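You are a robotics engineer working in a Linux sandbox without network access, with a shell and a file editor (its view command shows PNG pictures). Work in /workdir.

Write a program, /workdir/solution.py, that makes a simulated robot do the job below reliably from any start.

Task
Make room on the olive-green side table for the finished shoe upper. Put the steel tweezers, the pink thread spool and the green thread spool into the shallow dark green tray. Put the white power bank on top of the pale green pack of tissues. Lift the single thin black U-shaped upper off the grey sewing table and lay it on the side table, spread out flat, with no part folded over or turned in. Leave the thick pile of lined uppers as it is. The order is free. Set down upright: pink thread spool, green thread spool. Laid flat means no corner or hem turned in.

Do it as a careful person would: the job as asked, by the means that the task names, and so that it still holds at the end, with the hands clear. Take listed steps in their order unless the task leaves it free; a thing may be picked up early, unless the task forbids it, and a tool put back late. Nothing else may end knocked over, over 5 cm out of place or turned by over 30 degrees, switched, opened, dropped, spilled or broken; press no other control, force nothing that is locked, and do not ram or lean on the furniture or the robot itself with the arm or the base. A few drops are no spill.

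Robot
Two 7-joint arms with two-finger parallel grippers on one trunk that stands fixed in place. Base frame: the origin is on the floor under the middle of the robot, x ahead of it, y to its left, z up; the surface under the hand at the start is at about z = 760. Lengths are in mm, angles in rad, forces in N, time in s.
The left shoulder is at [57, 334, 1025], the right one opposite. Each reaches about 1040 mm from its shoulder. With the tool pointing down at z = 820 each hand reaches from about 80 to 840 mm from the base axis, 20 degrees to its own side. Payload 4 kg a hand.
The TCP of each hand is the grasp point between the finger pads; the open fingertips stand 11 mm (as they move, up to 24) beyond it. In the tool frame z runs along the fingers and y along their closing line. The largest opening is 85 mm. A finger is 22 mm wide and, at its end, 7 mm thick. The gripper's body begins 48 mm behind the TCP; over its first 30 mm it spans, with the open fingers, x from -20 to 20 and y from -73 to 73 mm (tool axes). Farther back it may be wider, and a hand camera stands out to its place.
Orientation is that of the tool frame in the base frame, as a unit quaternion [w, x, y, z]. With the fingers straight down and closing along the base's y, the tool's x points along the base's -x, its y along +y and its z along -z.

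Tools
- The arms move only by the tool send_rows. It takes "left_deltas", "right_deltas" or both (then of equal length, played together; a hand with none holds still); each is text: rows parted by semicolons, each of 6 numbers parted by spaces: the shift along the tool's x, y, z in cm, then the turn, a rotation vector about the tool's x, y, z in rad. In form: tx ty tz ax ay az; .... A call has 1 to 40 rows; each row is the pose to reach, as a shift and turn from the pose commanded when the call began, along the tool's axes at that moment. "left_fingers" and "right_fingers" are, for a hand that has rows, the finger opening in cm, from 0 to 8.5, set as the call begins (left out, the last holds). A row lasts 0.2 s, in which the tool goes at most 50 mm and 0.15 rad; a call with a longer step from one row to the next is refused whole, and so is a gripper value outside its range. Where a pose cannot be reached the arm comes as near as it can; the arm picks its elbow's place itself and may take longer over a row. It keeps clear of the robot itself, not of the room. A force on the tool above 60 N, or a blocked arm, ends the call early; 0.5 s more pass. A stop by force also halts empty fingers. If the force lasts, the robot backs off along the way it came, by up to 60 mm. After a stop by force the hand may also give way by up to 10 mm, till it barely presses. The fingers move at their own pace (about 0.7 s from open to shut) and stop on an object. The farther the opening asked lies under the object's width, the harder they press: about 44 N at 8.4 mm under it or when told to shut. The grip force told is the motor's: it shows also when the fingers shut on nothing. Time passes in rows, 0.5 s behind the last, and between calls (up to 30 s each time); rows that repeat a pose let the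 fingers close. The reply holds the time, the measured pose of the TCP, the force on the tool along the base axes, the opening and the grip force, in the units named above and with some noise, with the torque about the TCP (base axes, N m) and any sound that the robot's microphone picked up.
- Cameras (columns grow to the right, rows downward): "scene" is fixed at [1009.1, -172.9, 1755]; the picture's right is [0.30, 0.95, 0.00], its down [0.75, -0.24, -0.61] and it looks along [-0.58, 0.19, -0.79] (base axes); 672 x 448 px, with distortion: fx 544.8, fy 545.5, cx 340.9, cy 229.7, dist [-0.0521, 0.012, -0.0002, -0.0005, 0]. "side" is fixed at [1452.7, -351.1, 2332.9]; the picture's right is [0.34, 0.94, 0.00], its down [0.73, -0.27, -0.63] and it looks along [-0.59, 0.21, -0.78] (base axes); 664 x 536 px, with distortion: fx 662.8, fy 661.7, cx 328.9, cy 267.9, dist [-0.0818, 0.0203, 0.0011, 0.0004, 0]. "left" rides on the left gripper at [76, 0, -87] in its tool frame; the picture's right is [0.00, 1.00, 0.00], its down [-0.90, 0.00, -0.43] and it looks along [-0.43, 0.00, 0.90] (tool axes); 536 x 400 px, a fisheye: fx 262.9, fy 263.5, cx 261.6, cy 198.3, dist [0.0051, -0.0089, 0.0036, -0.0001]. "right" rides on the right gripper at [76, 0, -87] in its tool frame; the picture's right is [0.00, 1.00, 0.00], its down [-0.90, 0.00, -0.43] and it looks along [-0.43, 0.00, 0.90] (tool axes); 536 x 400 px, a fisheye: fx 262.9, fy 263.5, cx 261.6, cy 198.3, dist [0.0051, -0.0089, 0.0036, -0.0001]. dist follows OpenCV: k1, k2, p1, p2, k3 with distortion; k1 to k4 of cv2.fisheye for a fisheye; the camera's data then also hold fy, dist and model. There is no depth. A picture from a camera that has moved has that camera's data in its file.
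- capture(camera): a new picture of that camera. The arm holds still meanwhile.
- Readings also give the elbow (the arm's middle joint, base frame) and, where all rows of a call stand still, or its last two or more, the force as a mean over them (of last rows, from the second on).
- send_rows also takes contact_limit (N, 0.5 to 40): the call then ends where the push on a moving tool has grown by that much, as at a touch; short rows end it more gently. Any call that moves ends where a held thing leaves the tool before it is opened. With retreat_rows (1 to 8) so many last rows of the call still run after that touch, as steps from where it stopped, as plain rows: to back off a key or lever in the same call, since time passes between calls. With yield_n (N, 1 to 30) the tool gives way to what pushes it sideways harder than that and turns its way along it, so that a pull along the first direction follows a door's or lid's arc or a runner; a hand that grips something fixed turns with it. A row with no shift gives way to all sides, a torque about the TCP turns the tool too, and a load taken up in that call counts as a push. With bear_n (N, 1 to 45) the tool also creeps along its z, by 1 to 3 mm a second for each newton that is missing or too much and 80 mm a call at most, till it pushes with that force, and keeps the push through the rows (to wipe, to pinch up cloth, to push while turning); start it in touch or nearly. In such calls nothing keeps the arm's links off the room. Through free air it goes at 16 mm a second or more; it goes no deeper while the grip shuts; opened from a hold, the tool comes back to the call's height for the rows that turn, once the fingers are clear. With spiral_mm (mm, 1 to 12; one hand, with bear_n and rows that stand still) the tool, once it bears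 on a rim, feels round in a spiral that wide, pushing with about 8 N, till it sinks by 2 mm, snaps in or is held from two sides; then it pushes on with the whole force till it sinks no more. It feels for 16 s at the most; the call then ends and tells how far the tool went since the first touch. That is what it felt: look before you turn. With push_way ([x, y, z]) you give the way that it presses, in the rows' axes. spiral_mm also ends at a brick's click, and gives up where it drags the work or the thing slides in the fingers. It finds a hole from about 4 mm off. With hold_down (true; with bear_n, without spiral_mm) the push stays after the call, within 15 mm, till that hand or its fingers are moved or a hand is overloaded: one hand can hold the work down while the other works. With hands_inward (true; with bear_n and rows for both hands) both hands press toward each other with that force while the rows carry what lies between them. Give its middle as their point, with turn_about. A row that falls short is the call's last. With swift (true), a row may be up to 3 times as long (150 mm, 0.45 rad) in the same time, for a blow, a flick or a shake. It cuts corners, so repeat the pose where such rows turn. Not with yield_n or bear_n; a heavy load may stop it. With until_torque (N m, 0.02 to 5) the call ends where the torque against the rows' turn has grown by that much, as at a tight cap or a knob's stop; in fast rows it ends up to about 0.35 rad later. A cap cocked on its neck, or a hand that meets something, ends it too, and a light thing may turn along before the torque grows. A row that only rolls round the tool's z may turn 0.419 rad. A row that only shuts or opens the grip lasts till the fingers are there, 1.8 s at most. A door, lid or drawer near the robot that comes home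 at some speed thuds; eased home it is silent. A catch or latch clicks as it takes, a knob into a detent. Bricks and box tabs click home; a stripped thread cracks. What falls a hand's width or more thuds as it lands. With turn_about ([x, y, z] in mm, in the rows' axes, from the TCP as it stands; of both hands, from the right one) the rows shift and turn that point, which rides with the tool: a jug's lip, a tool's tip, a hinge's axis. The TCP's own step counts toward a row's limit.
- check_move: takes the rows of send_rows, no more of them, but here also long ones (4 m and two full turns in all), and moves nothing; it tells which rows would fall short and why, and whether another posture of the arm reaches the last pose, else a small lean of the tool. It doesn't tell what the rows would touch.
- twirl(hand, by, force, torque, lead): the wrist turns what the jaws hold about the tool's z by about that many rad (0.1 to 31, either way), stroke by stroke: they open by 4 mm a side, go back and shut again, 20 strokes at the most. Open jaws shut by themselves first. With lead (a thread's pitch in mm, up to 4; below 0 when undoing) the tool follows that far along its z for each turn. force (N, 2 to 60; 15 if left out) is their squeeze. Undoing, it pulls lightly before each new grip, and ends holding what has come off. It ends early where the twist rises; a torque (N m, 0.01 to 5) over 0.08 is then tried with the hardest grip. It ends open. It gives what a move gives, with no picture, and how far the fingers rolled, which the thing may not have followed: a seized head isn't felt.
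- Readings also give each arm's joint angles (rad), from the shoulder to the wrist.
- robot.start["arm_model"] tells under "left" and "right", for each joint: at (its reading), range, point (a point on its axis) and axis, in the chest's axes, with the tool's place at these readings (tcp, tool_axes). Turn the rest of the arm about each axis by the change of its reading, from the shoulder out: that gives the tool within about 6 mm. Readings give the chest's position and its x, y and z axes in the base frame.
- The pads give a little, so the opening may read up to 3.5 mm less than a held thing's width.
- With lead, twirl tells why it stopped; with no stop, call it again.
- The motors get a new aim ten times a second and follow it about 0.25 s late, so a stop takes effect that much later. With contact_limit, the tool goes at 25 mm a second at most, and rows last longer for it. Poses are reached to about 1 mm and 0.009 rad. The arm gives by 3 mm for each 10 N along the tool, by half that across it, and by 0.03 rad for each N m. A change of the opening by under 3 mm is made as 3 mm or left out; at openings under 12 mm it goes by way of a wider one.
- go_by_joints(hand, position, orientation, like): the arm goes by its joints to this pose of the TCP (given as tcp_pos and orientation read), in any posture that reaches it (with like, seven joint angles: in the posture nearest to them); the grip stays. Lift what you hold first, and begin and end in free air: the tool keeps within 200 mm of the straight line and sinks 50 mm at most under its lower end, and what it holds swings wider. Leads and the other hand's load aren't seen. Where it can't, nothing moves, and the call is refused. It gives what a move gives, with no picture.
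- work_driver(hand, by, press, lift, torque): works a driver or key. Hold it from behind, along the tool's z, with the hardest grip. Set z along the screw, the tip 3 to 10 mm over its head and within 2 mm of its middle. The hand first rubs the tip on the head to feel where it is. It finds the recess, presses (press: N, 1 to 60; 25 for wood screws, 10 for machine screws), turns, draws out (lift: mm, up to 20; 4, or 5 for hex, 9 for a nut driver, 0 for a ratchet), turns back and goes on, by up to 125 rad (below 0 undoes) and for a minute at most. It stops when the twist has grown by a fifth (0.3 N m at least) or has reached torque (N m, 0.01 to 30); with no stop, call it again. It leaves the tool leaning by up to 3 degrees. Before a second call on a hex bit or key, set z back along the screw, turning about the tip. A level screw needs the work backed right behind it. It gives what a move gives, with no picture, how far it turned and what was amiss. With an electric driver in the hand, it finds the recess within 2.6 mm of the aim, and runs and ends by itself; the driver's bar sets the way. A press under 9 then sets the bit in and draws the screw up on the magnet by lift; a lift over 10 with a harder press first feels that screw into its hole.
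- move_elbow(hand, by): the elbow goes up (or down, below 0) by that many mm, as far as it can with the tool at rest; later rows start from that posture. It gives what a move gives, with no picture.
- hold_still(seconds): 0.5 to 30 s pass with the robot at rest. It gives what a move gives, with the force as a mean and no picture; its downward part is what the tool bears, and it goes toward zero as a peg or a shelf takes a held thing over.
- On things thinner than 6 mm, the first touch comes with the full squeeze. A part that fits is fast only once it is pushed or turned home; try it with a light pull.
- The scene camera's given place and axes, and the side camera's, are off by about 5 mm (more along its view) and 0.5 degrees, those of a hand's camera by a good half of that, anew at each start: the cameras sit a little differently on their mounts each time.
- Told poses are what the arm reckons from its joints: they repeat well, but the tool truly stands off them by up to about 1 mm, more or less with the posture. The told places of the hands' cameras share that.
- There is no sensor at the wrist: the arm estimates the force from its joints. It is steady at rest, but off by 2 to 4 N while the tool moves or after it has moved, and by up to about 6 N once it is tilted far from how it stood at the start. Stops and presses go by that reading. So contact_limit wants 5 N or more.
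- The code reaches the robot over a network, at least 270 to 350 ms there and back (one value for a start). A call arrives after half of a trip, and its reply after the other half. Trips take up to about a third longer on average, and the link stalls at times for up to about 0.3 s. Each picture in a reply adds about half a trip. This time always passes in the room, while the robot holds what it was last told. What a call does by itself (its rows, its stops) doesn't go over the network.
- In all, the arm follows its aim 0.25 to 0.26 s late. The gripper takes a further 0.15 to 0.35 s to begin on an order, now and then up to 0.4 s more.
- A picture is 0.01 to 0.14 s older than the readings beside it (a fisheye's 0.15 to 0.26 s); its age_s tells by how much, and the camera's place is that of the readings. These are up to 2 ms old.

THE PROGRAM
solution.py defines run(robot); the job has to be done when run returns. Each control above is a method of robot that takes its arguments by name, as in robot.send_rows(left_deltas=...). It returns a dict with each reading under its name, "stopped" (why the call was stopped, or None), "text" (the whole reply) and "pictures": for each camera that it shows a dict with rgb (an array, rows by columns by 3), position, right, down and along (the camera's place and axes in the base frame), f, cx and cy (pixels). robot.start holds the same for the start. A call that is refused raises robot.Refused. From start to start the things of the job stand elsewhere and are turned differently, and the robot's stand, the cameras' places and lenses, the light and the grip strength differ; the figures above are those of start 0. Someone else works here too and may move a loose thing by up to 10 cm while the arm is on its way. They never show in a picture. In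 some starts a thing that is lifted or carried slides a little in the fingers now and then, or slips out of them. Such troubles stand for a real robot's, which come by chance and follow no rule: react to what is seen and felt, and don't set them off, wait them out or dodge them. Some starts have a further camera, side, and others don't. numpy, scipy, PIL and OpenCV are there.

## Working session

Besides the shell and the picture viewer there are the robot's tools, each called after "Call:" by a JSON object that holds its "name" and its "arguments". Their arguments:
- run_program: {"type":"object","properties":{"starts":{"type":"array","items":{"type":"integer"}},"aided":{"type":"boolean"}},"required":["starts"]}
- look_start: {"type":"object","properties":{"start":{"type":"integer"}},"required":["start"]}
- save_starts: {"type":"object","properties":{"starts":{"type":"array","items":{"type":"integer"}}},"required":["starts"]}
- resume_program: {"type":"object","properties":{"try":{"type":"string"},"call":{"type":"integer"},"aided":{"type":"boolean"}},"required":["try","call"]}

Start 0 reads:
time: 0.0
left_tcp_pos: [528.0, 293.2, 1000.1]
left_orientation: [0.001, 0.0, 1.0, 0.0]
left_contact_force: [0.0, 0.0, 0.0]
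left_ft_torque: [0.0, 0.0, 0.0]
left_width: 85.0
left_finger_force: 0.0
left_joint angles: [-0.597, 0.764, -1.312, 1.449, 0.737, 1.482, 2.438]
left_elbow: [291.1, 499.0, 1333.0]
right_tcp_pos: [452.8, -80.6, 1025.1]
right_orientation: [0.0, 0.0, 1.0, 0.0]
right_contact_force: [0.0, 0.0, 0.0]
right_ft_torque: [0.0, 0.0, 0.0]
right_width: 85.0
right_finger_force: 0.1
right_joint angles: [0.25, 0.438, -0.485, 1.419, 0.206, 1.333, 2.398]
right_elbow: [232.0, -293.0, 1407.1]
chest position: [0.1, -0.0, 1024.5]
chest axes: [[1.0, 0.0, 0.0], [0.0, 1.0, 0.0], [0.0, 0.0, 1.0]]
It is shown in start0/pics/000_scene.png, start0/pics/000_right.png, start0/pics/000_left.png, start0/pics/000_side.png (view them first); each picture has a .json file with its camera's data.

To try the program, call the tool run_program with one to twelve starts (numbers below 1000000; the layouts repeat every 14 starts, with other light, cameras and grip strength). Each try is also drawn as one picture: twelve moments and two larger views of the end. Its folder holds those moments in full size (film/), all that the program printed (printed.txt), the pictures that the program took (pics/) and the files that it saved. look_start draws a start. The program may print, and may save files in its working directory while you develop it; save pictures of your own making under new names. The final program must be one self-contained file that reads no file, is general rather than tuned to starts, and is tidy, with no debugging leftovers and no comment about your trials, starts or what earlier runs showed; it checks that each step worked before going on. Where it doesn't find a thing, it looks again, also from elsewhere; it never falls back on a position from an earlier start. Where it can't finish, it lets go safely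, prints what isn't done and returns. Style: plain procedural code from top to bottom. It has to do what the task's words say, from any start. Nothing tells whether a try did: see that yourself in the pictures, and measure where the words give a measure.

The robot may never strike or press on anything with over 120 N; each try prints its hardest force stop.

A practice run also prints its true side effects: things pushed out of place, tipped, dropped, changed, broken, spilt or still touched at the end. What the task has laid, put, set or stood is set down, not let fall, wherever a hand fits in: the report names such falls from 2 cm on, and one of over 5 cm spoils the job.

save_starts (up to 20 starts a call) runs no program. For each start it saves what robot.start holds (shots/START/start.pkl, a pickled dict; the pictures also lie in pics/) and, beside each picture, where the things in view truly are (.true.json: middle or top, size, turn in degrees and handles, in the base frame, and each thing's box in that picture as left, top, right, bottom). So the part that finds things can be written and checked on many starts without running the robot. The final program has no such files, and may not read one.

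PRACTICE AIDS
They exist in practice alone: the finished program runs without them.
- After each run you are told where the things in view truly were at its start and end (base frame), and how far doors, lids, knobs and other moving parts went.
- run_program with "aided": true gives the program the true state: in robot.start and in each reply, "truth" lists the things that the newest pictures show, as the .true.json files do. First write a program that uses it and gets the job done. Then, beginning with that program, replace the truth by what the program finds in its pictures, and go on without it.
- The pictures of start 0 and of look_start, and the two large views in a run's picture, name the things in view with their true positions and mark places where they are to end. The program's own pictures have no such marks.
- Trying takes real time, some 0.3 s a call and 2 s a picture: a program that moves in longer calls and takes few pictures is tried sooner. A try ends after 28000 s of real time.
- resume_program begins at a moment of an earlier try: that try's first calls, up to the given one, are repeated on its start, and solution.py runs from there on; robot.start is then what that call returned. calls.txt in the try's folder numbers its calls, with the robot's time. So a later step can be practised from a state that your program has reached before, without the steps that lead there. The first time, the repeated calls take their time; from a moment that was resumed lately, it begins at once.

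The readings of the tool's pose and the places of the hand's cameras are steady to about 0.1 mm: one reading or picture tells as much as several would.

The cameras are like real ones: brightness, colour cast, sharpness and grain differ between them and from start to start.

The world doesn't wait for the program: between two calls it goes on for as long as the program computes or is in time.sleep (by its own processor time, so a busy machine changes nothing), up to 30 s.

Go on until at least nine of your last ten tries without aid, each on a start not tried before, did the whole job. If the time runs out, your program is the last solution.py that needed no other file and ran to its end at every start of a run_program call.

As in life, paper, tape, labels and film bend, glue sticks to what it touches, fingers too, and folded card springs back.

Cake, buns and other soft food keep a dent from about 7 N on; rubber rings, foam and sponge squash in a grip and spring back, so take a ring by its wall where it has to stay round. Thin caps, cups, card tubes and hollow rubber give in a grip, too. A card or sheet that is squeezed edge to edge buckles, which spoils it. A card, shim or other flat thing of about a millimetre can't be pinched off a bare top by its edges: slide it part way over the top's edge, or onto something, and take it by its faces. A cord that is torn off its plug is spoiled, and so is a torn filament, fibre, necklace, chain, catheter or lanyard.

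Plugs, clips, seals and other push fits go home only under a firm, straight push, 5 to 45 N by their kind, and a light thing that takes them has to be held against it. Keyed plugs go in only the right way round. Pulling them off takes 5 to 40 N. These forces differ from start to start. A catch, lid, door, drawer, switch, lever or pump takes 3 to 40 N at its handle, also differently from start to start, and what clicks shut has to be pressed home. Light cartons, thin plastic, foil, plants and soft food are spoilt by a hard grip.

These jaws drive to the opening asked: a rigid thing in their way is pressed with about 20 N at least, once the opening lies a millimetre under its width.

```bash
cd /workdir; ls -laR . | head -50; cat start0/pics/*.json; nproc; free -g; python3 -c "import cv2, numpy, scipy; print(cv2.__version__, numpy.__version__, scipy.__version__)"; pip list 2>/dev/null
```

```text
.:
total 16
drwxr-xr-x  4 agent agent 4096 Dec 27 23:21 .
drwxr-xr-x 22 root  root  4096 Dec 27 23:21 ..
drwxr-xr-x  2 agent agent 4096 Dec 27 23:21 pics
drwxr-xr-x  3 agent agent 4096 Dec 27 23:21 start0

./pics:
total 8
drwxr-xr-x 2 agent agent 4096 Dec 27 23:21 .
drwxr-xr-x 4 agent agent 4096 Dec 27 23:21 ..

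./start0:
total 12
drwxr-xr-x 3 agent agent 4096 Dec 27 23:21 .
drwxr-xr-x 4 agent agent 4096 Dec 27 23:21 ..
drwxr-xr-x 2 agent agent 4096 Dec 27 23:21 pics

./start0/pics:
total 1436
drwxr-xr-x 2 agent agent   4096 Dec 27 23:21 .
drwxr-xr-x 3 agent agent   4096 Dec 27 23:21 ..
-rw-r--r-- 1 agent agent    269 Jan  1  1970 000_left.json
-rw-r--r-- 1 agent agent 275952 Jan  1  1970 000_left.png
-rw-r--r-- 1 agent agent    270 Jan  1  1970 000_right.json
-rw-r--r-- 1 agent agent 262481 Jan  1  1970 000_right.png
-rw-r--r-- 1 agent agent    276 Jan  1  1970 000_scene.json
-rw-r--r-- 1 agent agent 423231 Jan  1  1970 000_scene.png
-rw-r--r-- 1 agent agent    274 Jan  1  1970 000_side.json
-rw-r--r-- 1 agent agent 471685 Jan  1  1970 000_side.png
{"position": [450.4, 293.4, 1086.5], "right": [0.0004, 1.0, 0.001], "down": [0.9022, -0.0008, 0.4315], "along": [0.4315, 0.0007, -0.9022], "f": 262.9, "cx": 261.6, "cy": 198.3, "fy": 263.5, "dist": [0.0051, -0.0089, 0.0036, -0.0001], "model": "fisheye", "age_s": 0.232}{"position": [376.6, -80.7, 1111.6], "right": [0.0012, 1.0, 0.0009], "down": [0.9028, -0.0015, 0.4301], "along": [0.4301, 0.0003, -0.9028], "f": 262.9, "cx": 261.6, "cy": 198.3, "fy": 263.5, "dist": [0.0051, -0.0089, 0.0036, -0.0001], "model": "fisheye", "age_s": 0.252}{"position": [1009.1, -172.9, 1755.0], "right": [0.3034, 0.9529, 0.0], "down": [0.7545, -0.2402, -0.6107], "along": [-0.5819, 0.1853, -0.7918], "f": 544.8, "cx": 340.9, "cy": 229.7, "fy": 545.5, "dist": [-0.0521, 0.012, -0.0002, -0.0005, 0], "model": "radial", "age_s": 0.031}{"position": [1452.7, -351.1, 2332.9], "right": [0.3417, 0.9398, 0.0], "down": [0.7322, -0.2662, -0.6269], "along": [-0.5892, 0.2142, -0.7791], "f": 662.8, "cx": 328.9, "cy": 267.9, "fy": 661.7, "dist": [-0.0818, 0.0203, 0.0011, 0.0004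, 0], "model": "radial", "age_s": 0.03}2
               total        used        free      shared  buff/cache   available
Mem:               3           0           3           0           0           3
Swap:              0           0           0
4.12.0 2.3.5 1.16.1
```

View /workdir/start0/pics/000_scene.png

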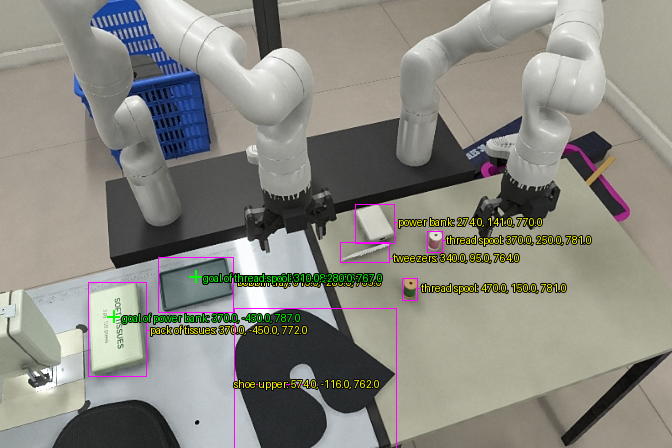

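View /workdir/start0/pics/000_right.png

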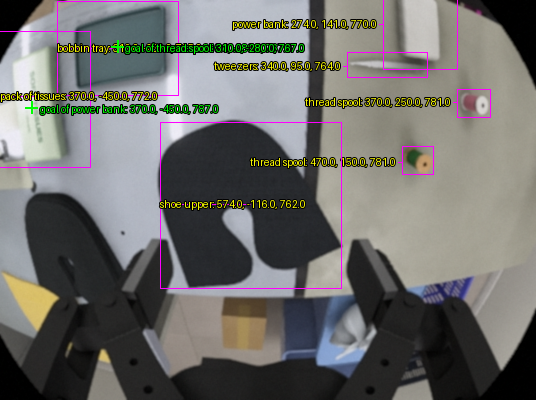

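View /workdir/start0/pics/000_left.png

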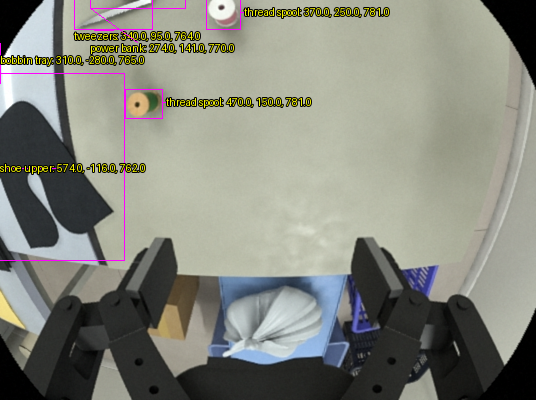

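View /workdir/start0/pics/000_side.png

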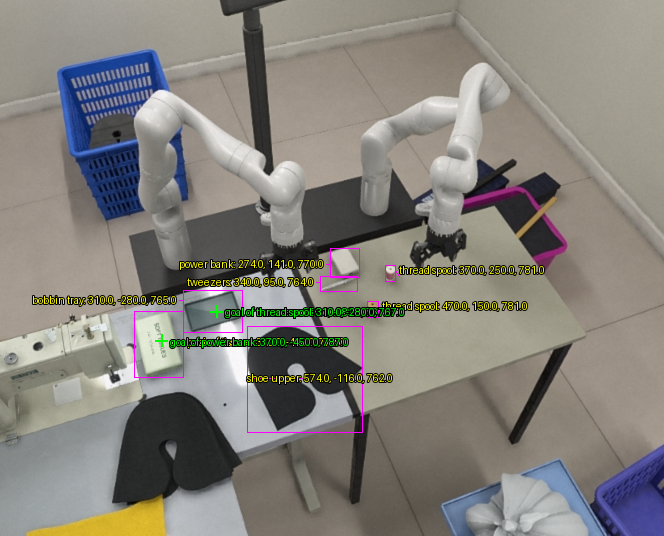

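Call:
{"name": "save_starts", "arguments": {"starts": [0,1,2,3,4,5,6,7,8,9,10,11,12,13,14,15,16,17,18,19]}}

```text
shots/0: start.pkl, pics/000_scene.true.json, pics/000_right.true.json, pics/000_left.true.json, pics/000_side.true.json
shots/1: start.pkl, pics/000_scene.true.json, pics/000_right.true.json, pics/000_left.true.json, pics/000_side.true.json
shots/2: start.pkl, pics/000_scene.true.json, pics/000_right.true.json, pics/000_left.true.json, pics/000_side.true.json
shots/3: start.pkl, pics/000_scene.true.json, pics/000_right.true.json, pics/000_left.true.json, pics/000_side.true.json
shots/4: start.pkl, pics/000_scene.true.json, pics/000_right.true.json, pics/000_left.true.json, pics/000_side.true.json
shots/5: start.pkl, pics/000_scene.true.json, pics/000_right.true.json, pics/000_left.true.json, pics/000_side.true.json
shots/6: start.pkl, pics/000_scene.true.json, pics/000_right.true.json, pics/000_left.true.json, pics/000_side.true.json
shots/7: start.pkl, pics/000_scene.true.json, pics/000_right.true.json, pics/000_left.true.json, pics/000_side.true.json
shots/8: start.pkl, pics/000_scene.true.json, pics/000_right.true.json, pics/000_left.true.json, pics/000_side.true.json
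shots/9: start.pkl, pics/000_scene.true.json, pics/000_right.true.json, pics/000_left.true.json, pics/000_side.true.json
shots/10: start.pkl, pics/000_scene.true.json, pics/000_right.true.json, pics/000_left.true.json, pics/000_side.true.json
shots/11: start.pkl, pics/000_scene.true.json, pics/000_right.true.json, pics/000_left.true.json, pics/000_side.true.json
shots/12: start.pkl, pics/000_scene.true.json, pics/000_right.true.json, pics/000_left.true.json, pics/000_side.true.json
shots/13: start.pkl, pics/000_scene.true.json, pics/000_right.true.json, pics/000_left.true.json, pics/000_side.true.json
shots/14: start.pkl, pics/000_scene.true.json, pics/000_right.true.json, pics/000_left.true.json, pics/000_side.true.json
shots/15: start.pkl, pics/000_scene.true.json, pics/000_right.true.json, pics/000_left.true.json, pics/000_side.true.json
shots/16: start.pkl, pics/000_scene.true.json, pics/000_right.true.json, pics/000_left.true.json, pics/000_side.true.json
shots/17: start.pkl, pics/000_scene.true.json, pics/000_right.true.json, pics/000_left.true.json, pics/000_side.true.json
shots/18: start.pkl, pics/000_scene.true.json, pics/000_right.true.json, pics/000_left.true.json, pics/000_side.true.json
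shots/19: start.pkl, pics/000_scene.true.json, pics/000_right.true.json, pics/000_left.true.json, pics/000_side.true.json
```

```bash
cd /workdir; ls shots/0 shots/0/pics; cat shots/0/pics/000_scene.true.json; echo; python3 -c "
import pickle
s=pickle.load(open('shots/0/start.pkl','rb'))
for k,v in s.items():
    if k=='pictures':
        for c,p in v.items(): print(c,{a:(b if a!='rgb' else b.shape) for a,b in p.items()})
    else: print(k,repr(v))
"
```

```text
shots/0:
pics
start.pkl

shots/0/pics:
000_left.json
000_left.png
000_left.true.json
000_right.json
000_right.png
000_right.true.json
000_scene.json
000_scene.png
000_scene.true.json
000_side.json
000_side.png
000_side.true.json
{"time_s": 0.0, "things": [{"name": "tweezers", "centre": [340.0, 95.0, 764.0], "size": [120.0, 9.0, 8.0], "yaw": -85.0, "tilt": 0, "foot_top_z": [760.0, 767.0], "box": [340, 242, 389, 262]}, {"name": "bobbin tray", "centre": [310.0, -280.0, 765.0], "size": [150.0, 100.0, 11.0], "yaw": -90.0, "tilt": 0, "foot_top_z": [760.0, 771.0], "box": [158, 257, 233, 312]}, {"name": "thread spool", "centre": [370.0, 250.0, 781.0], "size": [28.0, 28.0, 43.0], "yaw": -90.0, "tilt": 0, "foot_top_z": [760.0, 803.0], "box": [427, 231, 442, 252]}, {"name": "thread spool", "centre": [470.0, 150.0, 781.0], "size": [28.0, 28.0, 43.0], "yaw": -90.0, "tilt": 0, "foot_top_z": [760.0, 803.0], "box": [402, 278, 417, 300]}, {"name": "power bank", "centre": [274.0, 141.0, 770.0], "size": [62.0, 95.0, 20.0], "yaw": -87.0, "tilt": 0, "foot_top_z": [760.0, 780.0], "box": [355, 204, 394, 243]}, {"name": "pack of tissues", "centre": [370.0, -450.0, 772.0], "size": [100.0, 185.0, 24.0], "yaw": -90.0, "tilt": 0, "foot_top_z": [760.0, 784.0], "box": [88, 282, 146, 376]}, {"name": "shoe upper", "centre": [574.0, -116.0, 762.0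], "corners": [[727.0, -216.0, 762.0], [631.0, 57.0, 762.0], [430.0, -99.0, 762.0], [490.0, -229.0, 762.0]], "top_z": 762.0, "own_corners": [[463.0, -53.0, 762.0], [459.0, -208.0, 762.0], [727.0, -216.0, 762.0], [631.0, 57.0, 762.0]], "lies_open": 1.0, "box": [234, 308, 396, 463]}, {"name": "side table", "top": [470.0, 400.0, 760.0], "size": [540.0, 480.0], "yaw": -90.0}]}
stopped None
text 'time: 0.0\nleft_tcp_pos: [528.0, 293.2, 1000.1]\nleft_orientation: [0.001, 0.0, 1.0, 0.0]\nleft_contact_force: [0.0, 0.0, 0.0]\nleft_ft_torque: [0.0, 0.0, 0.0]\nleft_width: 85.0\nleft_finger_force: 0.0\nleft_joint angles: [-0.597, 0.764, -1.312, 1.449, 0.737, 1.482, 2.438]\nleft_elbow: [291.1, 499.0, 1333.0]\nright_tcp_pos: [452.8, -80.6, 1025.1]\nright_orientation: [0.0, 0.0, 1.0, 0.0]\nright_contact_force: [0.0, 0.0, 0.0]\nright_ft_torque: [0.0, 0.0, 0.0]\nright_width: 85.0\nright_finger_force: 0.1\nright_joint angles: [0.25, 0.438, -0.485, 1.419, 0.206, 1.333, 2.398]\nright_elbow: [232.0, -293.0, 1407.1]\nchest position: [0.1, -0.0, 1024.5]\nchest axes: [[1.0, 0.0, 0.0], [0.0, 1.0, 0.0], [0.0, 0.0, 1.0]]'
time 0.0
left_tcp_pos [528.0, 293.2, 1000.1]
left_orientation [0.001, 0.0, 1.0, 0.0]
left_contact_force [0.0, 0.0, 0.0]
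left_ft_torque [0.0, 0.0, 0.0]
left_width 85.0
left_finger_force 0.0
left_joint angles [-0.597, 0.764, -1.312, 1.449, 0.737, 1.482, 2.438]
left_elbow [291.1, 499.0, 1333.0]
right_tcp_pos [452.8, -80.6, 1025.1]
right_orientation [0.0, 0.0, 1.0, 0.0]
right_contact_force [0.0, 0.0, 0.0]
right_ft_torque [0.0, 0.0, 0.0]
right_width 85.0
right_finger_force 0.1
right_joint angles [0.25, 0.438, -0.485, 1.419, 0.206, 1.333, 2.398]
right_elbow [232.0, -293.0, 1407.1]
chest position [0.1, -0.0, 1024.5]
chest axes [[1.0, 0.0, 0.0], [0.0, 1.0, 0.0], [0.0, 0.0, 1.0]]
scene {'position': array([1009.1, -172.9, 1755. ]), 'right': array([0.3034, 0.9529, 0.    ]), 'down': array([ 0.7545, -0.2402, -0.6107]), 'along': array([-0.5819,  0.1853, -0.7918]), 'f': 544.8, 'cx': 340.9, 'cy': 229.7, 'fy': 545.5, 'dist': array([-0.0521,  0.012 , -0.0002, -0.0005,  0.    ]), 'model': 'radial', 'age_s': 0.031, 'rgb': (448, 672, 3)}
right {'position': array([ 376.6,  -80.7, 1111.6]), 'right': array([1.2e-03, 1.0e+00, 9.0e-04]), 'down': array([ 0.9028, -0.0015,  0.4301]), 'along': array([ 4.301e-01,  3.000e-04, -9.028e-01]), 'f': 262.9, 'cx': 261.6, 'cy': 198.3, 'fy': 263.5, 'dist': array([ 0.0051, -0.0089,  0.0036, -0.0001]), 'model': 'fisheye', 'age_s': 0.252, 'rgb': (400, 536, 3)}
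left {'position': array([ 450.4,  293.4, 1086.5]), 'right': array([4.e-04, 1.e+00, 1.e-03]), 'down': array([ 9.022e-01, -8.000e-04,  4.315e-01]), 'along': array([ 4.315e-01,  7.000e-04, -9.022e-01]), 'f': 262.9, 'cx': 261.6, 'cy': 198.3, 'fy': 263.5, 'dist': array([ 0.0051, -0.0089,  0.0036, -0.0001]), 'model': 'fisheye', 'age_s': 0.232, 'rgb': (400, 536, 3)}
side {'position': array([1452.7, -351.1, 2332.9]), 'right': array([0.3417, 0.9398, 0.    ]), 'down': array([ 0.7322, -0.2662, -0.6269]), 'along': array([-0.5892,  0.2142, -0.7791]), 'f': 662.8, 'cx': 328.9, 'cy': 267.9, 'fy': 661.7, 'dist': array([-0.0818,  0.0203,  0.0011,  0.0004,  0.    ]), 'model': 'radial', 'age_s': 0.03, 'rgb': (536, 664, 3)}
arm_model {'left': {'at': [-0.59638, 0.76358, -1.31161, 1.44827, 0.73653, 1.48196, 2.43875], 'range': [[-3.05433, 3.05433], [-2.19911, 2.19911], [-3.05433, 3.05433], [0.03491, 2.53073], [-3.05433, 3.05433], [-2.04204, 2.04204], [-3.05433, 3.05433]], 'point': [[60.0, 330.0, -128.4], [57.0, 334.4, 0.0], [173.8, 421.4, 152.0], [291.4, 499.3, 308.2], [447.2, 361.4, 294.2], [527.6, 293.1, 284.9], [527.8, 293.0, 117.5]], 'axis': [[0.0, 0.0, -1.0], [-0.5616, 0.8274, 0.0], [0.5722, 0.3884, 0.7223], [0.4338, 0.6041, -0.6684], [0.7607, -0.6432, -0.0876], [0.6457, 0.7636, 0.0009], [0.0014, 0.0, -1.0]], 'slides': [False, False, False, False, False, False, False], 'tcp': [528.0, 293.0, -24.6], 'tool_axes': [[-1.0, -0.0008, -0.0014], [-0.0008, 1.0, 0.0], [0.0014, 0.0, -1.0]]}, 'right': {'at': [0.24888, 0.43825, -0.48538, 1.4193, 0.20525, 1.3343, 2.39808], 'range': [[-3.05433, 3.05433], [-2.19911, 2.19911], [-3.05433, 3.05433], [0.03491, 2.53073], [-3.05433, 3.05433], [-2.04204, 2.04204], [-3.05433, 3.05433]], 'point': [[60.0, -330.0, -128.4], [61.3, -335.2, 0.0], [149.4, -319.4, 190.5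], [232.0, -292.6, 382.2], [377.2, -150.7, 334.7], [452.9, -80.9, 309.8], [452.7, -80.7, 142.4]], 'axis': [[0.0, 0.0, 1.0], [-0.2464, 0.9692, 0.0], [-0.4113, -0.1046, -0.9055], [-0.6274, 0.7531, 0.198], [-0.7157, -0.6579, 0.2344], [-0.6767, 0.7362, -0.0001], [0.0, 0.0001, 1.0]], 'slides': [False, False, False, False, False, False, False], 'tcp': [452.7, -80.8, 0.3], 'tool_axes': [[-1.0, 0.0003, 0.0], [0.0003, 1.0, -0.0001], [0.0, -0.0001, -1.0]]}}
```

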